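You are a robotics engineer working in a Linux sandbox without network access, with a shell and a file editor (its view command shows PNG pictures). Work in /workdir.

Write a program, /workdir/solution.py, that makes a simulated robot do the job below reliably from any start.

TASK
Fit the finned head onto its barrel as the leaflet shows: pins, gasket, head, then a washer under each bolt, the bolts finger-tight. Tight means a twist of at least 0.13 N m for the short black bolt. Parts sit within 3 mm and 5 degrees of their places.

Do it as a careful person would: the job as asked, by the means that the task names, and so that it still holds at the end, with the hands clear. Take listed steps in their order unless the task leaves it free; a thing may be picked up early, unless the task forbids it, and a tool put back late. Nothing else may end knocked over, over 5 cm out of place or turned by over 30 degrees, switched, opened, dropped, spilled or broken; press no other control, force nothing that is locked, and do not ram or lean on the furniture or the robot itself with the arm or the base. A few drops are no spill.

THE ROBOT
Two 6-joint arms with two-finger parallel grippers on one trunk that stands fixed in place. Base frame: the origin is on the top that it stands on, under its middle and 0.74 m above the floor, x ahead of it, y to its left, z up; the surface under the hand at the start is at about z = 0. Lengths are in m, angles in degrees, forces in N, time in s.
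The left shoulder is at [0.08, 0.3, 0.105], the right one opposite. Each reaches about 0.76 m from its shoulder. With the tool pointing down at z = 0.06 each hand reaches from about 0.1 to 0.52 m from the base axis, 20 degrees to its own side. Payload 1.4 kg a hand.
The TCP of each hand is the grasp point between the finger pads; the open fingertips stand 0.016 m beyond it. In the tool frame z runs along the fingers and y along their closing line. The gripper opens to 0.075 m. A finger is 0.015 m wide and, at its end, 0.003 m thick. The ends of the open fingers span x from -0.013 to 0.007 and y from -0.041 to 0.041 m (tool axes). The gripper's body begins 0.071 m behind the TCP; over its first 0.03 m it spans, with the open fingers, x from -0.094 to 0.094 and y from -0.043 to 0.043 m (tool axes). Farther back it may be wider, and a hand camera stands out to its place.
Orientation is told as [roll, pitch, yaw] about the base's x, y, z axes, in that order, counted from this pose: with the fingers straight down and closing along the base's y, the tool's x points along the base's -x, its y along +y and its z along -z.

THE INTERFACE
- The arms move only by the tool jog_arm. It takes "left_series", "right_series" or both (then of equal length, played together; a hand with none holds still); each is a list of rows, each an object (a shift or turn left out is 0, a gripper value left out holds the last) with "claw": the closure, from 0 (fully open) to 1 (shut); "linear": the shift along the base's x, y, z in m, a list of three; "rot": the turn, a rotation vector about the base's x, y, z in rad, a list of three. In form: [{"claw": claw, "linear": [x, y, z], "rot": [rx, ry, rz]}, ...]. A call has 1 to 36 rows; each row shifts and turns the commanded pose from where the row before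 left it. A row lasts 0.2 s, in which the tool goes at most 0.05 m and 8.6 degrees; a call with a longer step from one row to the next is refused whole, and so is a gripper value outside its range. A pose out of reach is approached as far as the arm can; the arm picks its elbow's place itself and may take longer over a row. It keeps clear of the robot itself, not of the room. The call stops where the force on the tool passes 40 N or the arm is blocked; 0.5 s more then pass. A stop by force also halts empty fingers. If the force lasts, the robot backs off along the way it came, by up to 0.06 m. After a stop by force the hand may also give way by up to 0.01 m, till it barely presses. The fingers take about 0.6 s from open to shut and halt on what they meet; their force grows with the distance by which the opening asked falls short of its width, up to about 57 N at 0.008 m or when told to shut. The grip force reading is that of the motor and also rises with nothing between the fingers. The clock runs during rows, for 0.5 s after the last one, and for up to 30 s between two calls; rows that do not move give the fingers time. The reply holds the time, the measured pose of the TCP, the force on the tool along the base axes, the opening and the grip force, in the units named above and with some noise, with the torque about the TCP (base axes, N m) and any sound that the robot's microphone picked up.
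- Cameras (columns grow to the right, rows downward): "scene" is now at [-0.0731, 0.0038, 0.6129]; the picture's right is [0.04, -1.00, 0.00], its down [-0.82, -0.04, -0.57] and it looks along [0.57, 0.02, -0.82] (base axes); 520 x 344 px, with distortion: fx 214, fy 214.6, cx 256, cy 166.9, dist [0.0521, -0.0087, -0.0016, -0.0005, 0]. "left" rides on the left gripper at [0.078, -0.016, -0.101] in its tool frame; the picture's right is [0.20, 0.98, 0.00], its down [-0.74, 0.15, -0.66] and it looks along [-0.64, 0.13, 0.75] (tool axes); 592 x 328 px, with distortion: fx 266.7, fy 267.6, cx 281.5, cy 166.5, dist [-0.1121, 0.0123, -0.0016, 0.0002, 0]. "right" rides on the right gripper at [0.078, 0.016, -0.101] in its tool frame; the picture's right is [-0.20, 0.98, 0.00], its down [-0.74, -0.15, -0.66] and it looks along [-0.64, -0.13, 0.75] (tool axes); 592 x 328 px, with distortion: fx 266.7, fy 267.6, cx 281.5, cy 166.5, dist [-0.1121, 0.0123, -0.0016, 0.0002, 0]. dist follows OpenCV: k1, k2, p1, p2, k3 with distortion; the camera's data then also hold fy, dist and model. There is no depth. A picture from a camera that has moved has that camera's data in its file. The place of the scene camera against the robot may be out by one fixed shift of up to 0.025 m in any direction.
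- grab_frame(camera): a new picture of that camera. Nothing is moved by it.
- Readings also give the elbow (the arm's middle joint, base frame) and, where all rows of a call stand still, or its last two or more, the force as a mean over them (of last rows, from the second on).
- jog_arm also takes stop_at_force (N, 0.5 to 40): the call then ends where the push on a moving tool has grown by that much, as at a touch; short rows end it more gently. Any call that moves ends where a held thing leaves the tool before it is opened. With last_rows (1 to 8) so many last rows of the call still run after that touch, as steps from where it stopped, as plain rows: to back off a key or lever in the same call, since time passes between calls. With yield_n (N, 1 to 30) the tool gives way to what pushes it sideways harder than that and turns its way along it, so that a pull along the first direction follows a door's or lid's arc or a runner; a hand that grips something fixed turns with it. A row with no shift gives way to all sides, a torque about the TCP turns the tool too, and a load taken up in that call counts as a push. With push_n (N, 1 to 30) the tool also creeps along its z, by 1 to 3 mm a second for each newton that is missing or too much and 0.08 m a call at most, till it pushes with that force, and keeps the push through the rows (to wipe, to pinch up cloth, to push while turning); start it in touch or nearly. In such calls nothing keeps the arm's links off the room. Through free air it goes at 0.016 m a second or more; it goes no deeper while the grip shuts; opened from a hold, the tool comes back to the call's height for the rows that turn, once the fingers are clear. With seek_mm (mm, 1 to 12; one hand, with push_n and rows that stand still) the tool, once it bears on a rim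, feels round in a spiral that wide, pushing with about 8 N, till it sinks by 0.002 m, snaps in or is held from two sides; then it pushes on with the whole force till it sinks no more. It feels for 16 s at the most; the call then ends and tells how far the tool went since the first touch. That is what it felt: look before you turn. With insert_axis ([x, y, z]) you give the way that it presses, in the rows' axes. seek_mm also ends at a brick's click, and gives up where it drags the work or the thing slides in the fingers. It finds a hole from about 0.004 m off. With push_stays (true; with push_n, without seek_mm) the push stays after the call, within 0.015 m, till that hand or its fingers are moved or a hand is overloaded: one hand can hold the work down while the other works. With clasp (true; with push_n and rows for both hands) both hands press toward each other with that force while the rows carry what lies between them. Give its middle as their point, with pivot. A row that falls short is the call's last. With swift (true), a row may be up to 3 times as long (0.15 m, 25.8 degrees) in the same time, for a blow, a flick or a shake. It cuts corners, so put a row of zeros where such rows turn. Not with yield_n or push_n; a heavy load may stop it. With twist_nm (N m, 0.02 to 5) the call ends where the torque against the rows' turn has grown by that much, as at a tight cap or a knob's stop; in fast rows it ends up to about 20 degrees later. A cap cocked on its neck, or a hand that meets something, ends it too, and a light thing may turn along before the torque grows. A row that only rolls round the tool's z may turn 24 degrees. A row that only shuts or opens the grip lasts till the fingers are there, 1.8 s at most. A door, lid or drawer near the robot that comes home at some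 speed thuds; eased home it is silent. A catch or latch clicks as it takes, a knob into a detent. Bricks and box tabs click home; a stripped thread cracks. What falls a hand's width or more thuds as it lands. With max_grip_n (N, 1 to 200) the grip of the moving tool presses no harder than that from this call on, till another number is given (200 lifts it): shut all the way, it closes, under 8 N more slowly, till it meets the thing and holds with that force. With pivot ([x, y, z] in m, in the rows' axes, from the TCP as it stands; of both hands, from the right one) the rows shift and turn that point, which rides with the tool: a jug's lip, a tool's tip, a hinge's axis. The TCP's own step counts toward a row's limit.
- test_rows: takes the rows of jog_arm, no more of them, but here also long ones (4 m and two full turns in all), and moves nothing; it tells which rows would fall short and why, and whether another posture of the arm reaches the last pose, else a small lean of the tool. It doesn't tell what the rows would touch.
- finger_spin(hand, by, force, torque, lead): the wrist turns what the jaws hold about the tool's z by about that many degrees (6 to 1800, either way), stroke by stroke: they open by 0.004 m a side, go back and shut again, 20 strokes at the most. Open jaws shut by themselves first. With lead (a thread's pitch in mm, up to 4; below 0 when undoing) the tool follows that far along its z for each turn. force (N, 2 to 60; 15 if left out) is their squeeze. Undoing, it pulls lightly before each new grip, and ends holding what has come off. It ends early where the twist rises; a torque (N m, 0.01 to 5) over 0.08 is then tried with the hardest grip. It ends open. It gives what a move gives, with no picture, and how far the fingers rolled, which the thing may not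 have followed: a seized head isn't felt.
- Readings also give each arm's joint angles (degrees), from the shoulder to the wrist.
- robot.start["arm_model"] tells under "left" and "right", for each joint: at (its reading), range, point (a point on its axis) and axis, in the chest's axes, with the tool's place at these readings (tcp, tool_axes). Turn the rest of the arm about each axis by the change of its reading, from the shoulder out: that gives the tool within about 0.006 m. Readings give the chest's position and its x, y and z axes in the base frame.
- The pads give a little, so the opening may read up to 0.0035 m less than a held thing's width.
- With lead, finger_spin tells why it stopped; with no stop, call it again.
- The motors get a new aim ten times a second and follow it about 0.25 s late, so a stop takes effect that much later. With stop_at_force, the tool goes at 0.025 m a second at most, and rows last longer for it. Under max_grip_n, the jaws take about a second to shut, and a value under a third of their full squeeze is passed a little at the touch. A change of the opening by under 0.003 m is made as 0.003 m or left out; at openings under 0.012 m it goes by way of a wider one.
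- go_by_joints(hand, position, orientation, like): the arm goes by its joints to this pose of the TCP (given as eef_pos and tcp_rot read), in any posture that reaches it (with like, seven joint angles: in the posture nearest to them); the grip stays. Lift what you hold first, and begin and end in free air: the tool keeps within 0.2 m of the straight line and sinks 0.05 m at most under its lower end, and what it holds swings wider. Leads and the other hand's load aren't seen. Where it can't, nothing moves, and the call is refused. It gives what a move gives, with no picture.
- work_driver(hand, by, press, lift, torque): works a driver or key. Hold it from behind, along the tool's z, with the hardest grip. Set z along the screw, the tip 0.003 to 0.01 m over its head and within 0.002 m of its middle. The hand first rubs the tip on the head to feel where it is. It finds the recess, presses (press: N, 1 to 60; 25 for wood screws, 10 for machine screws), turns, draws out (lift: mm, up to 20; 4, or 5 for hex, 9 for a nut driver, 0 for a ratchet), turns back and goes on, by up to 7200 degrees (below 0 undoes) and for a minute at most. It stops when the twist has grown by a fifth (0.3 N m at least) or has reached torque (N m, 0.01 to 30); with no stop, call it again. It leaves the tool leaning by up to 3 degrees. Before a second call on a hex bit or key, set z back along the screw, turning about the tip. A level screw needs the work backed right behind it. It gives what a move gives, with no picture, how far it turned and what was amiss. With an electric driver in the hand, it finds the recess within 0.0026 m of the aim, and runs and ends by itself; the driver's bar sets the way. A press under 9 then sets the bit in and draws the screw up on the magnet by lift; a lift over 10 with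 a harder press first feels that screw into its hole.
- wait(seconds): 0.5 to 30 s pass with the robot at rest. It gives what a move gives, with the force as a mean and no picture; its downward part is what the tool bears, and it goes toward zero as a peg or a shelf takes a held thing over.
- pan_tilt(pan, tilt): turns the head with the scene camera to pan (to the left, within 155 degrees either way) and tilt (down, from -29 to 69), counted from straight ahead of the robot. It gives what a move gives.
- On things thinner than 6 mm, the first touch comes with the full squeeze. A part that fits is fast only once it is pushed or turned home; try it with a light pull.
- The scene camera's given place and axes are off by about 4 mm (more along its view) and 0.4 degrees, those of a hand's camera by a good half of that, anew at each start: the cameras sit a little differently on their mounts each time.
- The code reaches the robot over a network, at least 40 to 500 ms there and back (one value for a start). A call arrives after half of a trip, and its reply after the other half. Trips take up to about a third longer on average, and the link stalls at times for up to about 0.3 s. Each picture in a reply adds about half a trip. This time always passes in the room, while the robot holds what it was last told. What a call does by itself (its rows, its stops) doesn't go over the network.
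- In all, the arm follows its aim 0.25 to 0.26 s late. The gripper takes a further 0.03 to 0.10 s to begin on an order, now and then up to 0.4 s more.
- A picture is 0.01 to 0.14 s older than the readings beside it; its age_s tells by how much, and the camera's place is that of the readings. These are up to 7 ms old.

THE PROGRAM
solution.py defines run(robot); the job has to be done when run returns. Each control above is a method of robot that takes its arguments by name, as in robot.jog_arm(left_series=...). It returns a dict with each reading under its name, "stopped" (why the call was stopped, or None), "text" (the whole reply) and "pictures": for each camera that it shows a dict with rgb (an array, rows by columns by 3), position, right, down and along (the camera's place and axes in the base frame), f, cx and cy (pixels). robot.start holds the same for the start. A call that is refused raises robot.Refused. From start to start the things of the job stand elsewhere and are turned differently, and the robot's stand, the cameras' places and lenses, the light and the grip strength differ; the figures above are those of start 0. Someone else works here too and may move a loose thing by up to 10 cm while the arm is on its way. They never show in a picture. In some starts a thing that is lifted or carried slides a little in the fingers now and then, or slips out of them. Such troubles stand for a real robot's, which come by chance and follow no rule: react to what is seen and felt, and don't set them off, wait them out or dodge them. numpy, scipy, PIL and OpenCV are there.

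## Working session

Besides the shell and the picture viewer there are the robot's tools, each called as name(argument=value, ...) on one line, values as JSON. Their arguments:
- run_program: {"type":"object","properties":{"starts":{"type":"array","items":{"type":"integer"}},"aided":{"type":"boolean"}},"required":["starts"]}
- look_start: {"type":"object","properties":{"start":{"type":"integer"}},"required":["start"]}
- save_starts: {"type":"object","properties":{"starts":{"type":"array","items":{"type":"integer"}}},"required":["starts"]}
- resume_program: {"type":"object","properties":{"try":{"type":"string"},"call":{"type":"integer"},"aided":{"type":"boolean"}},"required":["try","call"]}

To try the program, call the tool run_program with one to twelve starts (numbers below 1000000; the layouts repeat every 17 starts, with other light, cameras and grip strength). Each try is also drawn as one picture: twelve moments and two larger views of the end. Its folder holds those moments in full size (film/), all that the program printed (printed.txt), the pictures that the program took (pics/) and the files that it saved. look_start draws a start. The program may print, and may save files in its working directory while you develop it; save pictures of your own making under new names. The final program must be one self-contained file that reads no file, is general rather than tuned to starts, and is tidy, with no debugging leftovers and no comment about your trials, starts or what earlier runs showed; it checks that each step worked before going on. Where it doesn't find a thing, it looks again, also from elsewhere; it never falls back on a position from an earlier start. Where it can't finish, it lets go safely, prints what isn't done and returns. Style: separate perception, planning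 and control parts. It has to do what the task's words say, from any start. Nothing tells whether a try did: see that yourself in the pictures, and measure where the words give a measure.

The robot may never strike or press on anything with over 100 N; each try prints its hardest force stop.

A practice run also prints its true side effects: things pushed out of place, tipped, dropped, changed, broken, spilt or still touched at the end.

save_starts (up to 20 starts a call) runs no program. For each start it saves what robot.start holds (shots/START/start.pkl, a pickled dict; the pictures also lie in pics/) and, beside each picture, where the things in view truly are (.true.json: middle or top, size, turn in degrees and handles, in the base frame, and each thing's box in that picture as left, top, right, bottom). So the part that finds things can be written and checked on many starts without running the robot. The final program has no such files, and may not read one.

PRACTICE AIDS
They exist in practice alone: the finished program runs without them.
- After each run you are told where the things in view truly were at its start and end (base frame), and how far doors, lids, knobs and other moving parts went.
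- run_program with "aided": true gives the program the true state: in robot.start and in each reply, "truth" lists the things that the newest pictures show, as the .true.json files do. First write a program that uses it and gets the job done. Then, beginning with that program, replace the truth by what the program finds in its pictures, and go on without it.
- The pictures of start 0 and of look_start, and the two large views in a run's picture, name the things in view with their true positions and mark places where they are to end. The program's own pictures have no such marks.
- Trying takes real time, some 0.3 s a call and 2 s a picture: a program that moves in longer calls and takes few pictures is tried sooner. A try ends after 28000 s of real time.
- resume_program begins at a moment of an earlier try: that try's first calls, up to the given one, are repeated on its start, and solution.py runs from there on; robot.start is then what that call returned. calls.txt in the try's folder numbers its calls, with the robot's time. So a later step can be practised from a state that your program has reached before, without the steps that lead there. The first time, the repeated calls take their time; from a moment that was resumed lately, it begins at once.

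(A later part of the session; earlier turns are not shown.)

```bash
cd /workdir/dev; cat m/e_find.py m/e_small.py m/e_calib.py
```

```text
# ---------------------------------------------------------------- perception: finding the large things

LEVELS = {"barrel": DECK_Z, "gasket": GASKET_Z, "head": BOARD_Z, "gasket board": 0.0, "bolt board": 0.0, "leaflet": 0.0}
PAINTS = {"barrel": ("blue", 0.012), "gasket": ("copper", GASKET_Z), "head": ("red", 0.063)}


def painted(rgb, colour):
    r, g, b = np.moveaxis(rgb + 8.0, -1, 0)
    if colour == "blue":
        return (b > 1.4 * r) & (b > 1.15 * g)
    if colour == "copper":
        return (r > 1.35 * g) & (r > 1.7 * b) & (g > 1.05 * b)
    if colour == "red":
        return (r > 1.5 * g) & (g < 1.25 * b)
    return (r > 1.5 * b) & (g > 1.35 * b) & (r < 1.65 * g) & (r > 0.98 * g)


def within_reach(points):
    return (points[..., 0] > 0.1) & (points[..., 0] < 0.62) & (np.abs(points[..., 1]) < 0.62)


def patches(picture, colour, z, least):
    """Where patches of a colour would be if they lay at a height, the largest first."""
    mask = (painted(picture.smooth, colour) & ~picture.hidden).astype(np.uint8)
    contours, _ = cv2.findContours(cv2.dilate(mask, np.ones((3, 3))), cv2.RETR_EXTERNAL, cv2.CHAIN_APPROX_SIMPLE)
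    found = []
    for contour in contours:
        rim = picture.on_level(cv2.convexHull(contour)[:, 0], z)
        middle, size, _ = cv2.minAreaRect(rim[:, :2].astype(np.float32))
        if min(size) > least and within_reach(np.array(middle)):
            found.append((min(size), np.r_[middle, z]))
    return [point for _, point in sorted(found, key=lambda f: -f[0])]


def find_large(picture, name):
    """Looks for a large thing all over the table in a picture from afar; gives its rough pose or None."""
    if name in PAINTS:
        spots = patches(picture, *PAINTS[name], 0.012 if name == "head" else 0.05)[:3]
        yaws, reach = np.arange(0, 180, 6), 14
    else:
        xs, ys = np.arange(0.24, 0.5, 0.08), np.arange(-0.44, 0.45, 0.08)
        spots = box_corners(xs + 0.25, ys[3:-3], [0]) if name == "leaflet" else box_corners(xs, ys, [0])
        yaws, reach = np.arange(-114, -65, 4), 20
    poses = [upright(x, y, LEVELS[name], yaw) for x, y, _ in spots for yaw in yaws]
    fit = poses and locate_level(picture, poses, SHAPES[name], reach, spread(20, (0.4, 0.4, 6)), 8)
    return fit.pose if fit and fit.score * fit.shown > 0.55 else None


# What marks a thing's front: the mix of log colours that is high on the mark, by how much,
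# spots on the mark, plain spots beside it, and the way that they face.
FRONTS = {"barrel": ((-0.33, -0.33, -0.33), 0.6, box_corners((-0.044, -0.042, 0.042, 0.044), (-0.007, -0.009), [0]),
                     box_corners((-0.033, 0.033), (-0.016, -0.008, 0), [0]), Z),
          "gasket": ((1, 0, -1), 0.6, box_corners((-0.008, 0, 0.008), (-0.06, -0.066), [0]),
                     box_corners((-0.046, -0.04, 0.04, 0.046), (-0.062, -0.068), [0]), Z),
          "head": ((0.5, 0.5, -1), 0.36, box_corners(np.linspace(-0.015, 0.015, 7), [-0.052], (0.005, 0.009)),
                   box_corners((-0.034, -0.027, 0.027, 0.034), [-0.052], (0.005, 0.009)), -Y)}


def front_view(lens, camera, pose, name, blocks):
    """How well a camera would see the mark of a thing's front at a pose, from 0 to 1."""
    _, _, mark, plain, facing = FRONTS[name]
    shares = [view_of(lens, camera, place(pose, spots), blocks).mean() for spots in (mark, plain)]
    square = unit(camera[:3, 3] - place(pose, mark.mean(0))) @ pose[:3, :3] @ facing
    return np.clip((square - 0.2) / 0.25, 0, 1) * np.clip(2 * shares[0] - 0.8, 0, 1) * (shares[1] > 0.4)


def front_evidence(picture, thing, blocks):
    """Above zero where a picture shows the thing's front to be where it is taken to be, else below."""
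    mix, contrast, *spots, _ = FRONTS[thing.name]
    evidence = 0.0
    for sign, pose in ((1, thing.pose), (-1, thing.pose @ turn(2, 180))):
        view = front_view(picture, picture.pose, pose, thing.name, blocks)
        if view > 0:
            shown = [p[view_of(picture, picture.pose, p, blocks)] for p in (place(pose, s) for s in spots)]
            mark, plain = (np.median(np.log(picture.sample(picture.pixels(p))[0].clip(0) + 8) @ mix) for p in shown)
            evidence += sign * view * np.clip((mark - plain) / contrast * 2.5 - 1.25, -1, 1)
    return evidence


# ---------------------------------------------------------------- perception: finding the small parts

def ring(z, radius, count):
    return arc(0, 0, z, radius, count)[:, :3]


def column(low, high, count, y=0.0):
    return np.linspace((0, y, low), (0, y, high), count)


# Points inside a part, and points just beside it, in its own frame. A part that lies has its x down.
CORES = {"pin": column(0.003, 0.021, 4), "washer": ring(0.003, 0.0083, 8),
         "bolt": np.vstack([column(0.004, 0.054, 8), column(0.048, 0.054, 2, 0.0055), column(0.048, 0.054, 2, -0.0055)])}
HALOS = {"pin": np.vstack([column(0.002, 0.022, 2, y) for y in (-0.011, 0.011)] + [column(-0.009, 0.033, 2)]),
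         "washer": np.vstack([ring(0.003, 0.016, 6), ring(0.004, 0.001, 2)]),
         "bolt": np.vstack([column(0.004, 0.036, 4, y) for y in (-0.0085, 0.0085)] + [column(-0.006, 0.064, 2)])}
# Along a part that lies: places, the radius at each, and where its weight acts.
KEELS = {"pin": (np.linspace(0.003, 0.021, 4), np.full(4, 0.005), 0.012),
         "bolt": (np.r_[np.linspace(0.002, 0.041, 8), 0.0457, 0.055], np.r_[np.full(8, 0.0047), 0.0103, 0.0083], 0.036)}
RACK_HOLES = {"pin": ("gasket board", [(0.07, -0.025), (0.07, 0.02)]),
              "bolt": ("bolt board", [(x, 0.075) for x in (-0.075, -0.025, 0.025, 0.075)])}


def cue(picture, name):
    """How much each pixel looks like a part: steel shows by its shading, brass by its colour, black by itself."""
    rgb = picture.smooth + 8
    r, g, b = np.moveaxis(rgb, -1, 0)
    if name == "washer":
        return np.clip((np.log(r / b) - 0.33) / 0.25, 0, 1) * np.clip((g / r - 0.52) / 0.1, 0, 1)
    light = np.log(rgb.max(2))
    if name == "bolt":
        return np.clip((np.percentile(light[~picture.hidden], 65) - light - 0.3) / 0.4, 0, 1) * (g < 1.2 * r)
    light = cv2.GaussianBlur(light, (0, 0), 0.8)
    slope = np.hypot(cv2.Sobel(light, cv2.CV_32F, 1, 0), cv2.Sobel(light, cv2.CV_32F, 0, 1)) / 8
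    return np.clip((cv2.GaussianBlur(np.minimum(slope, 0.035), (0, 0), 1.8) - 0.006) / 0.014, 0, 1)


def heights(blocks, points):
    """The height of the top of whatever is at these places."""
    tops = np.zeros(points.shape[:-1])
    for block in blocks:
        inside = (np.abs(place(block.inverse, points * (1, 1, 0) + block.pose[2, 3] * Z))[..., :2] < block.half[:2]).all(-1)
        tops = np.maximum(tops, inside * (block.pose[2, 3] + block.half[2]))
    return tops


def standing(blocks, spots):
    poses = np.tile(np.eye(4), (len(spots), 1, 1))
    poses[:, :2, 3], poses[:, 2, 3] = spots[:, :2], heights(blocks, spots)
    return poses


def lying(name, blocks, spots, yaws):
    """Poses in which a rod rests with its weight over these spots and its axis along these yaws."""
    places, radii, middle = KEELS[name]
    ways = np.c_[np.cos(yaws * DEG), np.sin(yaws * DEG), 0 * yaws]
    floor = heights(blocks, spots[:, None] + ways[:, None] * (places - middle)[:, None]) + radii
    pitches = np.arange(-24, 24.1, 1.5) * DEG
    rests = (floor[:, None] - np.sin(pitches)[:, None] * (places - middle)).max(2)
    pitch = pitches[rests.argmin(1)][:, None]
    axes, across = ways * np.cos(pitch) + Z * np.sin(pitch), np.cross(Z, ways)
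    poses = np.tile(np.eye(4), (len(spots), 1, 1))
    poses[:, :3] = np.stack([np.cross(across, axes), across, axes,
                             np.c_[spots[:, :2], rests.min(1)] - axes * middle], -1)
    return poses


def lies(pose):
    return abs(pose[2, 2]) < 0.7


def middle_of(name, pose):
    return place(pose, Z * BODIES[name][-1][3] / 2)


def leeway_of(pose, level=6.0, height=1.0):
    return spread((height, level, level), (8, 2 * height, 0.01)) if lies(pose) else spread((level, level, height), (1, 1, 0.01))


class PartFinder:
    """Finds small parts of one kind in several pictures at once."""

    def __init__(self, name, pictures, bench):
        self.name, self.pictures, self.bench = name, pictures, bench
        self.ground = [block for thing in bench.all(*LANDMARKS) for block in thing.blocks()]
        self.solids = [block for block in bench.blocks() if block.corners()[:, 2].max() > (0.021 if name == "washer" else 0.0085)]
        self.cues = []
        for picture in pictures:
            unknown = picture.hidden | picture.cover([block.corners() for block in self.solids], 1)
            self.cues.append(np.where(unknown, np.nan, cue(picture, name)).astype(np.float32))

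    def read(self, points):
        """The cue at points in each picture; not a number where a picture doesn't tell."""
        values = []
        for picture, cues in zip(self.pictures, self.cues):
            u, v = np.moveaxis(np.rint(picture.pixels(points)).astype(int), -1, 0)
            inside = (u >= 0) & (u < picture.width) & (v >= 0) & (v < picture.height)
            near = norm(points - picture.pose[:3, 3], axis=-1) < 0.45
            values.append(np.where(inside & near, cues[v * inside, u * inside], np.nan))
        return np.array(values)

    def mean(self, points, doubt):
        values = self.read(points)
        return np.nansum(values, 0) / (np.isfinite(values).sum(0) + doubt)

    def merit(self, poses):
        core, halo = (np.einsum("nij,mj->nmi", poses[:, :3, :3], p) + poses[:, None, :3, 3]
                      for p in (CORES[self.name], HALOS[self.name]))
        if self.name == "pin":
            halo = halo[:, :4]
        return self.mean(core, 0.4).mean(1) - 0.7 * self.mean(halo, 0.4).mean(1)

    def guesses(self, middle, radius):
        steps = np.arange(-radius, radius, 0.003)
        spots = box_corners(middle[0] + steps, middle[1] + steps, [0])
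        spots = spots[within_reach(spots)]
        spots[:, 2] = heights(self.ground, spots) + (0.003 if self.name == "washer" else 0.007)
        cues = np.max([self.mean(spots + Z * up, 0.4) for up in (0, 0.007)], 0)
        spots = spots[np.argsort(-cues)[:min(1200, (cues > 0.5).sum())]]
        poses = [np.zeros((0, 4, 4))]
        if self.name == "washer":
            rims = (spots[:, None] + ring(0, 0.0083, 6)).reshape(-1, 3)
            poses.append(standing(self.ground, np.unique(np.rint(rims * (500, 500, 0)), axis=0) / 500))
        elif len(spots):
            yaws = np.arange(0, 360, 10.0) if self.name == "bolt" else np.arange(0, 180, 20.0)
            poses.append(lying(self.name, self.ground, np.repeat(spots, len(yaws), 0), np.tile(yaws, len(spots))))
            if self.name == "pin":
                poses.append(standing(self.ground, spots))
        return np.concatenate(poses)

    def shape(self, pose):
        blocks = [block for block in self.solids if block.distance(pose[:3, 3]) < 0.2]

        def outline(eye):
            edges = SHAPES[self.name](eye)
            shown = in_sight(place(pose, eye), place(pose, edges[:, :3]), blocks)
            return edges[shown] if shown.any() else edges[:1]
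        return outline

    def fit(self, pose):
        point = middle_of(self.name, pose)
        pictures = [p for p in self.pictures if norm(point - p.pose[:3, 3]) < 0.4 and p.shows(p.pixels(point))]
        return track(pictures or self.pictures, pose, self.shape(pose), leeway_of(pose, 4), (4, 3, 2, 2))

    def find(self, middle, radius):
        poses = self.guesses(middle, radius)
        merits, found = self.merit(poses), []
        middles = poses[:, :3, 3] + poses[:, :3, 2] * BODIES[self.name][-1][3] / 2
        for _ in range(10):
            if not len(merits) or merits.max() < 0.15:
                break
            best = merits.argmax()
            fit = self.fit(poses[best])
            found.append((merits[best], self.merit(fit.pose[None])[0], fit))
            merits[norm((middles - middles[best])[:, :2], axis=1) < 0.015] = -1
        return found


# ---------------------------------------------------------------- perception: calibration

CORNERS = box_corners((-0.05, 0.05), (-0.05, 0.05), [0])


class Calibration:
    """Fits the flaws of both arms and the places of large, level things to all sightings at once."""
    FREE = [0, 1, 2, 5]

    def __init__(self, arms):
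        self.arms = arms
        self.sightings, self.landmarks, self.mount_fits = [], [], []
        self.covariance = np.diag(np.tile(FLAW_SPREAD, len(arms)) ** 2)

    def see_fingers(self, kin, picture, width):
        """Finds how the camera sits on the hand from the outline of its fingers."""
        pose, hidden = picture.pose, picture.hidden
        picture.pose, picture.hidden = np.eye(4), np.zeros_like(hidden)
        outline = finger_outline(width)
        fit = track([picture], inv(kin.mount), lambda eye: outline, spread(3, 0.12), (12, 10, 8, 6, 4, 3, 2, 2),
                    inv(kin.nominal_mount))
        picture.pose, picture.hidden = pose, hidden
        if fit.score > 0.6:
            self.mount_fits.append((kin, untwist(inv(fit.pose @ kin.nominal_mount))))
            self.adjust()
        return fit.score > 0.6

    def count(self, kin=None, thing=None):
        return sum(kin in (None, s[0]) and thing in (None, s[2]) for s in self.sightings)

    def add(self, picture, thing, fit):
        """Takes in a sighting. One that doesn't agree with the earlier ones means that the thing has been moved."""
        noise = inv(fit.information + np.eye(6)) * 0.5 + np.diag(spread(0.35, 0.08) ** 2)
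        sighting = [picture.kin, picture.q, thing, inv(picture.pose) @ fit.pose, np.linalg.cholesky(inv(noise)).T]
        if thing in self.landmarks:
            rows, misses = self.equations(*sighting)
            surprise = misses @ np.linalg.solve(rows @ self.covariance @ rows.T + np.eye(6), misses)
            if surprise > 80 and np.abs(place(fit.pose, CORNERS) - place(thing.pose, CORNERS)).max() > 0.006:
                self.forget(thing)
                thing.pose = thing.first_pose = upright(*fit.pose[:2, 3], thing.pose[2, 3], yaw_of(fit.pose))
        self.sightings.append(sighting)
        self.adjust()
        picture.pose = picture.kin.true(picture.q) @ picture.kin.mount

    def forget(self, thing):
        """Leaves the sightings of a thing that has moved to a copy of it."""
        old = copy.copy(thing)
        self.landmarks = [old if t is thing else t for t in self.landmarks]
        for sighting in self.sightings:
            sighting[2] = old if sighting[2] is thing else sighting[2]

    def turn_round(self, thing):
        half = turn(2, 180)
        thing.pose, thing.first_pose = thing.pose @ half, thing.first_pose @ half
        thing.front_evidence *= -1
        for sighting in self.sightings:
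            if sighting[2] is thing:
                sighting[3:] = sighting[3] @ half, sighting[4] @ adjoint(half)
        self.adjust(1)

    def columns(self, kin):
        first = self.arms.index(kin) * len(FLAWS)
        return slice(first, first + len(FLAWS))

    @staticmethod
    def sensitivity(kin, q, pose):
        """The camera's pose, and how each flaw moves what it sees of a thing, in that thing's frame."""
        frames = kin.true_links(q)
        frames[-1] = frames[-1] @ kin.mount
        local = inv(pose)
        adjoints = np.array([adjoint(local @ f) for f in frames])
        return frames[-1], -adjoints[FLAW_LINK, :, FLAW_AXIS].T

    def equations(self, kin, q, thing, seen, whiten):
        flaw_count = len(self.arms) * len(FLAWS)
        rows = np.zeros((6, flaw_count + 4 * len(self.landmarks)))
        camera, rows[:, self.columns(kin)] = self.sensitivity(kin, q, thing.pose)
        rows[self.FREE, flaw_count + 4 * self.landmarks.index(thing) + np.arange(4)] = 1
        return whiten @ rows, whiten @ untwist(inv(camera @ seen) @ thing.pose)

    def adjust(self, rounds=2):
        landmarks = self.landmarks = list(dict.fromkeys(s[2] for s in self.sightings))
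        flaw_count = len(self.arms) * len(FLAWS)
        for _ in range(rounds):
            leeway = np.concatenate([FLAW_SPREAD] * len(self.arms) + [m.leeway for m in landmarks])
            drift = np.concatenate([kin.flaws - FLAW_MEAN for kin in self.arms]
                                   + [untwist(inv(m.first_pose) @ m.pose)[self.FREE] for m in landmarks])
            normal, slope = np.diag(leeway ** -2), drift * leeway ** -2
            for kin in self.arms:
                fits = [v for k, v in self.mount_fits if k is kin]
                if fits:
                    index = np.arange(len(leeway))[self.columns(kin)][FLAW_LINK == 6]
                    firmness = spread(0.25, 0.1) ** -2
                    normal[index, index] += firmness
                    slope[index] += firmness * (kin.flaws[FLAW_LINK == 6] - np.median(fits, 0))
            for sighting in self.sightings:
                rows, misses = self.equations(*sighting)
                weight = 1 / np.sqrt(1 + misses @ misses / 16)
                normal += weight * rows.T @ rows
                slope += weight * rows.T @ misses
            self.covariance = inv(normal)
            step = -self.covariance @ slope
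            for kin in self.arms:
                kin.set_flaws(kin.flaws + step[self.columns(kin)])
            for landmark, (x, y, z, yaw) in zip(landmarks, step[flaw_count:].reshape(-1, 4)):
                landmark.pose = landmark.pose @ upright(x, y, z, yaw / DEG)

    def gain(self, kin, q, landmark):
        """How much a look at a landmark from these joints would teach."""
        rows = self.sensitivity(kin, q, landmark.pose)[1] / spread(0.6, 0.2)[:, None]
        columns = self.columns(kin)
        known = [self.sensitivity(kin, s[1], s[2].pose)[1] for s in self.sightings if s[0] is kin and s[2] is landmark]
        if known:
            rows[self.FREE] -= (np.mean(known, 0) / spread(0.6, 0.2)[:, None])[self.FREE]
        return np.linalg.slogdet(np.eye(6) + rows @ self.covariance[columns, columns] @ rows.T)[1]
```

```bash
cd /workdir/dev; cat m/f_plan.py m/g_arm.py
```

```text
# ---------------------------------------------------------------- planning: room to move

def skin(corners, spacing):
    """Points all over the surface of a convex body."""
    points = []
    for a, b, c in corners[ConvexHull(corners).simplices]:
        n = int(np.ceil(max(norm(a - b), norm(b - c), norm(c - a)) / spacing))
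        points += [a + (b - a) * i / n + (c - a) * j / n for i in range(n + 1) for j in range(n + 1 - i)]
    points = np.array(points)
    _, first = np.unique(np.rint(points / (0.8 * spacing)), axis=0, return_index=True)
    return np.vstack([corners, points[first]])


FINGER_SKIN = np.vstack([skin(FINGER_HULLS[0], 0.004), skin(FINGER_HULLS[1], 0.009)])
BODY_SKIN = np.vstack([skin(box_corners((-0.094, 0.008), (-0.043, 0.043), (-0.071, -0.101)), 0.018),
                       skin(box_corners((-0.078, -0.01), (-0.034, 0.034), (-0.101, -0.2)), 0.025),
                       skin(box_corners((0, 0.075), (-0.025, 0.025), (-0.115, -0.135)), 0.025)])
CAMERA_SKIN = skin(box_corners((-0.022, 0.022), (-0.022, 0.022), (-0.025, 0.002)), 0.012)
TABLE = Block.on(np.eye(4), 0.3, 0, -0.2, 0, 1.5, 1.5)
MAST = Block.rod(np.zeros(3), np.array([-0.05, 0, 0.65]), 0.05)
PARKED = np.array([-25, -5, 75, 80, 90, 0.0])


def arm_blocks(kin, q):
    """An arm from its foot to its hand, as obstacles."""
    frames = kin.true_links(q)
    joints, hand = [f[:3, 3] for f in frames], frames[-1]
    return [Block.rod(kin.base, kin.base + 0.1 * Z, 0.06), Block.rod(joints[1], joints[2], 0.045),
            Block.rod(joints[2], joints[3], 0.055), Block.rod(joints[3], joints[4], 0.045),
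            Block.on(hand, 0.008, 0, -0.2, -0.055, 0.105, 0.06), Block.on(hand, -0.028, 0, -0.055, -0.012, 0.036, 0.06),
            Block.on(hand, -0.011, 0, -0.012, 0.016, 0.018, 0.045)]


class Room:
    """Tells how much room an arm has among obstacles, and finds it ways between them."""
    AMPLE = 0.07

    def __init__(self, kin, blocks, width, load=None):
        self.kin, self.blocks, self.load = kin, list(blocks), load
        self.fingers = np.vstack(both_fingers(FINGER_SKIN, width))
        self.body = np.vstack([BODY_SKIN, place(kin.nominal_mount, CAMERA_SKIN)])
        self.inverses, self.halves = np.array([b.inverse for b in self.blocks]), np.array([b.half for b in self.blocks])

    def gaps(self, points, ample=AMPLE):
        """The least distance of these points from each obstacle."""
        middle = points.mean(0)
        beyond = np.abs(self.inverses[:, :3] @ np.r_[middle, 1]) - self.halves
        near = norm(np.maximum(beyond, 0), axis=1) < norm(points - middle, axis=1).max() + ample
        return np.array([min(b.distance(points).min(), ample) if n else ample for b, n in zip(self.blocks, near)])

    def round_fingers(self, pose):
        return self.gaps(place(pose, self.fingers), 0.02).min()

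    def round_body(self, pose):
        return self.gaps(place(pose, self.body), 0.03).min()

    def all_gaps(self, q, ample=AMPLE):
        """The room of fingers, hand, limbs and load at each obstacle, and of the hand at its own arm."""
        frames = self.kin.true_links(q)
        joints = np.array([f[:3, 3] for f in frames])
        limbs = np.vstack([np.linspace(joints[2], joints[3], 7), joints[4:5]])
        fingers, body = place(frames[-1], self.fingers), place(frames[-1], self.body)
        own = [Block.rod(self.kin.base, self.kin.base + 0.1 * Z, 0.06), Block.rod(joints[1], joints[2], 0.045)]
        gaps = [self.gaps(fingers, ample), self.gaps(body, ample), self.gaps(limbs, ample + 0.05) - 0.05,
                [min(b.distance(np.vstack([body, fingers[::20]])).min() + 0.01, ample) for b in own]]
        if self.load is not None:
            gaps.append(self.gaps(place(frames[-1], self.load), ample))
        return np.concatenate(gaps)

    def round_all(self, q, ample=AMPLE):
        return self.all_gaps(q, ample).min()

    def passes(self, way, wanted):
        """Whether a way keeps the wanted room, save where one of its ends is tighter."""
        ends = [(self.kin.true(q)[:3, 3], self.all_gaps(q, wanted + 0.003) - 0.002) for q in (way[0], way[-1])]
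        for a, b in zip(way, way[1:]):
            count = int(np.abs(b - a).max() / 2.0) + 2
            for share in sorted(np.linspace(0, 1, count), key=lambda s: abs(s - 0.5)):
                q = a + (b - a) * share
                point = self.kin.true(q)[:3, 3]
                least = np.min([gaps + 0.2 * norm(point - end) for end, gaps in ends], 0)
                if (self.all_gaps(q, wanted + 0.003) < np.minimum(least, wanted)).any():
                    return False
        return True

    def route(self, start, goal, wanted=0.025):
        """Joint waypoints from start to goal, lifting the arm where the direct way is tight."""
        for room in (wanted, 0.55 * wanted):
            ways = [[self.lifted(start, up), self.lifted(goal, down)]
                    for up, down in sorted(itertools.product((0, 6, 14, 25, 40), repeat=2), key=sum)]
            ways += [[self.lifted(start, lift), np.r_[start[0], PARKED[1:]], np.r_[goal[0], PARKED[1:]], self.lifted(goal, lift)]
                     for lift in (0, 10)]
            for middle in ways:
                way = [start, *middle, goal]
                if self.passes(way, room):
                    return [b for a, b in zip(way, way[1:]) if np.abs(b - a).max() > 0] or [goal]
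        raise Trouble("no free way for the arm")

    @staticmethod
    def lifted(q, angle):
        return np.clip(q - angle * np.array([0, 0.75, 0.25, 0, 0, 0]), np.minimum(LOWER + 3, q), np.maximum(UPPER - 3, q))


# ---------------------------------------------------------------- planning: where to look from

def azimuth(kin, point):
    return np.arctan2(point[1] - kin.base[1], point[0] - kin.base[0]) / DEG


def viewpoints(kin, targets, distances, tilts, count=250):
    """Joints, and the camera's pose at them, for many looks at one of the targets."""
    rng = np.random.default_rng(0)
    for _ in range(count):
        point = targets[rng.integers(len(targets))]
        pose = (turn(2, azimuth(kin, point) + rng.uniform(-90, 90)) @ turn(0, rng.uniform(-25, 25))
                @ tool_pose((0, 0, 0), 0, rng.uniform(*tilts)))
        sight = place(pose @ kin.mount @ turn(0, rng.uniform(2, 22)), Z * rng.uniform(*distances))
        q = kin.solve(shift(*(point - sight)) @ pose, 4, 1)
        if q is not None:
            yield q, kin.true(q) @ kin.mount


class Coverage:
    """Counts from how many directions the spots of an area have been seen well."""
    WORTH = np.array([1, 0.8, 0.45, 0.1])

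    def __init__(self, spots, weights, blocks):
        self.spots, self.weights, self.blocks = spots, weights, blocks
        self.count, self.rays = np.zeros(len(spots)), []

    def news(self, lens, camera):
        rays = camera[:3, 3] - self.spots
        good = view_of(lens, camera, self.spots, self.blocks) & (unit(rays)[:, 2] > 0.5)
        fresh = np.min([np.ones(len(rays))] + [norm(unit(rays) - old, axis=1) / 0.45 for old in self.rays], 0)
        return good * fresh * np.clip((0.46 - norm(rays, axis=1)) / 0.16, 0, 1), np.where(good[:, None], unit(rays), 9)

    def gain(self, lens, camera):
        worth = np.interp(self.count, range(len(self.WORTH)), self.WORTH)
        return (self.news(lens, camera)[0] * worth) @ self.weights / self.weights.sum()

    def add(self, picture):
        news, rays = self.news(picture, picture.pose)
        self.count += news
        self.rays.append(rays)


# ---------------------------------------------------------------- control: one arm

OPEN_WIDTH = 0.075
# By how many degrees a joint trails its aim: at no load, and for each N m of load.
FRICTION, FRICTION_PER_LOAD = np.array([0.33, 0.34, 0.3, 0.55, 0.53, 0.58]), np.array([0, 0.11, 0.1, 0.28, 0.5, 0])
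DROOP = np.array([0, 0.15, 0.2, 0.07, 0, 0])
GIVE = np.array([0.72, 0.7, 0.76, 3.5, 6.0, 4.0])     # degrees for each N m
KICK_GAIN = np.array([0.6, 0.6, 0.63, 0.7, 0.62, 0.45])
PINCH = np.array([-0.001, 0, 0.009])


class Arm:
    """Moves one arm, whose soft joints stick and lag, and takes its camera's pictures."""

    def __init__(self, robot, side):
        self.robot, self.side = robot, side
        self.kin = Kinematics(side)
        self.reading, self.play = None, np.zeros(6)
        self.note(robot.start)
        self.aim, self.aim_known = self.reading.copy(), False
        self.extra_kick = np.zeros((2, 6))
        self.weight, self.weight_at = 0.0, PINCH
        self.lens = None

    def note(self, reply):
        """Takes in a reply's readings; the rounded joint angles are sharpened by the hand's pose."""
        def value(name):
            return np.array(reply[f"{self.side}_{name}"], float)

        q = np.delete(value("joint angles"), 2)
        read = frame(Rotation.from_euler("xyz", value("tcp_rot"), degrees=True).as_matrix(), value("eef_pos"))
        weight = 1 / spread(0.05, 0.04)
        rows = np.vstack([self.kin.slopes(q) * weight[:, None], np.eye(6) / 0.04])
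        misses = gap(self.kin.nominal(q), read @ FINGERS_DOWN) * weight
        q = q + np.linalg.lstsq(rows, np.r_[misses, np.zeros(6)], rcond=None)[0]
        if self.reading is not None:
            self.play = np.clip(self.play - (q - self.reading), -BACKLASH, BACKLASH)
        self.reading, self.reply = q, reply
        self.width, self.force, self.torque = float(value("gripper_width")), value("wrist_force"), value("wrist_torque")
        return reply

    @property
    def q(self):
        return self.reading + self.play

    @property
    def pose(self):
        return self.kin.true(self.q)

    def picture(self, data=None):
        picture = Picture(data or self.robot.grab_frame(camera=self.side)["pictures"][self.side])
        picture.pose, picture.kin, picture.q = self.pose @ self.kin.mount, self.kin, self.q
        picture.hidden = picture.cover([place(self.pose, hull) for hull in hand_hulls(self.width)])
        self.lens = picture
        return picture

    # -- the joints' aim

    def load(self, q):
        frames = self.kin.links(q)
        return self.weight * self.kin.levers(frames, place(frames[-1], self.weight_at))

    def band(self, q):
        """How far each joint's aim must lead it before it moves."""
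        return FRICTION + FRICTION_PER_LOAD * np.abs(self.kin.torques(q) + self.load(q))

    def holding(self, q):
        """The aim at which the joints rest at q with nothing to spare on either side."""
        return q - DROOP - GIVE * self.load(q) + (self.extra_kick[0] - self.extra_kick[1]) / 2

    def dragging(self, q, step):
        return self.holding(q) + self.band(q) * np.clip(step / 0.3, -1, 1)

    def lose_aim(self):
        self.aim, self.aim_known = self.holding(self.reading), False

    def regain_aim(self):
        """Sets the aim afresh after a call that has changed it in a way of its own."""
        if not self.aim_known:
            self.extra_kick[:] = 0
            self.aim = np.clip(self.holding(self.reading), LOWER + 1, UPPER - 1)
            pose = self.kin.nominal(self.aim)
            angles = Rotation.from_matrix((pose @ FINGERS_DOWN)[:3, :3]).as_euler("xyz", degrees=True)
            self.note(self.robot.go_by_joints(hand=self.side, position=list(pose[:3, 3]), orientation=list(angles),
                                              like=list(np.insert(self.aim, 2, 0))))
            self.aim_known = True

    def rows_to(self, start, goal, speed):
        """Rows that carry the joints' aim evenly from start to goal."""
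        count = 1
        while True:
            poses = [self.kin.nominal(start + (goal - start) * i / count) for i in range(count + 1)]
            steps = np.array([gap(a, b) for a, b in zip(poses, poses[1:])])
            excess = max(norm(steps[:, :3], axis=1).max() / 0.045, norm(steps[:, 3:], axis=1).max() / 0.14) / speed
            if excess <= 1:
                return [{"linear": list(s[:3]), "rot": list(s[3:])} for s in steps]
            count = max(count + 1, int(count * excess))

    def run(self, way, speed=1.0, width=None, **options):
        """Leads the joints' aim through waypoints; tells whether the arm was stopped on the way."""
        way = [np.clip(q, LOWER + 0.3, UPPER - 0.3) for q in way]
        speeds = np.broadcast_to(speed, len(way))
        rows = [row for a, b, v in zip([self.aim] + way, way, speeds) for row in self.rows_to(a, b, v)]
        if width is not None:
            rows[0]["claw"] = float(np.clip(1 - width / OPEN_WIDTH, 0, 1))
        self.aim = way[-1]
        for first in range(0, len(rows), 36):
            reply = self.note(self.robot.jog_arm(**{f"{self.side}_series": rows[first:first + 36]}, **options))
            if reply["stopped"] or "short by" in reply["text"]:
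                self.lose_aim()
                return True
        return False

    # -- moves

    def travel(self, way, speed=0.8, width=None):
        """Goes through free air by joint waypoints."""
        self.regain_aim()
        self.extra_kick *= 0.5
        goal = way[-1]
        step = goal - ([self.reading] + way)[-2]
        slowing = goal - step * min(1, 3 / max(np.abs(step).max(), 1e-6))
        aims = [self.holding(q) for corner in way[:-1] for q in (corner, corner)]
        aims += [self.dragging(slowing, step)] + [self.dragging(goal, step)] * 4 + [self.holding(goal)]
        if self.run(aims, [speed] * (len(aims) - 5) + [0.2, 1, 1, 1, 1], width):
            raise Trouble("the arm was stopped on its way")

    def line(self, goal, count=4):
        """Joint waypoints that lead the hand straight to a pose."""
        start = self.pose
        step = gap(start, goal)
        way = [self.kin.solve(shift(*step[:3] * i / count) @ turned_about(start, start[:3, 3], step[3:] * i / count), 0.5)
               for i in range(1, count + 1)]
        if any(q is None for q in way):
            raise Trouble("a straight move leaves the arm's reach")
        return way

    def slide(self, goal, speed=0.2, **options):
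        """Moves the hand straight to a pose; tells whether it was stopped."""
        way = self.line(goal)
        steps = np.diff([self.q] + way, axis=0) * len(way)
        aims = [self.dragging(q, step) for q, step in zip(way, steps)]
        aims = [self.dragging(self.reading, steps[0])] + aims + [aims[-1]] * 2 + [self.holding(way[-1])]
        return self.run(aims, [1] + [speed] * len(way) + [1] * 3, **options)

    def nudge(self, step):
        """Kicks the joints on by small angles, and learns how hard each has to be kicked."""
        start, sign, side = self.reading, np.sign(step), (step < 0).astype(int)
        beyond = np.minimum(np.abs(step) / KICK_GAIN, np.abs(step) + 0.4) + self.extra_kick.mean(0)
        rest = self.holding(start + step)
        kick = self.holding(start) + sign * (1.1 * self.band(start) + beyond)
        rest[0] += sign[0] * 0.8 * FRICTION[0]
        self.run([kick, kick, rest, rest])
        short = (step - (self.reading - start)) * sign
        stuck = (short > 0.75 * np.abs(step)) & (step != 0)
        lesson = np.clip(short, -0.8, 0.8) + 0.08 * stuck
        self.extra_kick[side, range(6)] += lesson
        self.extra_kick[1 - side, range(6)] -= np.where(np.abs(lesson) > 0.35, 0.5 * lesson, 0)

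    def settle(self, goal, at=PINCH, slack=0.5, height_slack=1.5, twist_slack=2.0, rounds=10):
        """Brings a point on the hand within so many millimetres of where a pose would have it."""
        for _ in range(rounds):
            miss = np.r_[place(goal, at) - place(self.pose, at), gap(self.pose, goal)[3:]] / spread(1, 1)
            if norm(miss[:2]) < slack and abs(miss[2]) < height_slack and abs(miss[5]) < twist_slack:
                return True
            slopes = self.kin.slopes(self.q, at) / spread(1, 1)[:, None]
            self.nudge(self.cheapest_step(slopes, miss, np.array([slack, slack, height_slack, 1.2, 1.2, twist_slack])))
        return False

    @staticmethod
    def cheapest_step(slopes, miss, slack):
        """The joint step that best cancels a miss, counting how unsurely each joint obeys."""
        scatter = np.array([0.13, 0.16, 0.25, 0.14, 0.09, 0.1])
        slopes, miss = slopes / slack[:, None], miss / slack
        best = np.inf, None
        for used in map(np.array, itertools.product((False, True), repeat=6)):
            if used.any():
                step = np.zeros(6)
                step[used] = np.linalg.lstsq(slopes[:, used], miss, rcond=None)[0]
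                unsure = scatter * used * np.clip(0.4 + 2 * np.abs(step), 0, 1.2)
                cost = norm(slopes @ step - miss) ** 2 + norm(slopes * unsure) ** 2
                best = min(best, (cost, step), key=lambda b: b[0])
        return best[1]

    def lower(self, depth, speed=0.06):
        """Lowers the hand by its shoulder alone, so that it keeps its course; it gives way softly."""
        step = np.array([0, -depth / self.kin.slopes(self.q, PINCH)[2, 1], 0, 0, 0, 0])
        aim = self.dragging(self.reading + step, step)
        return self.run([self.dragging(self.reading, step), aim, aim, aim], [1, speed, 1, 1])

    def grip(self, width, force=200):
        self.run([self.aim] * 4, width=width, max_grip_n=force)
        return self.width

    def follow(self, way, speed=1.0, **options):
        """Leads the joints along a curved way; tells whether the arm was stopped."""
        steps = np.gradient(np.array(way), axis=0) * 2
        aims = [self.dragging(q, step) for q, step in zip(way, steps)]
        return self.run(aims + [aims[-1], self.holding(way[-1])], speed, **options)
```

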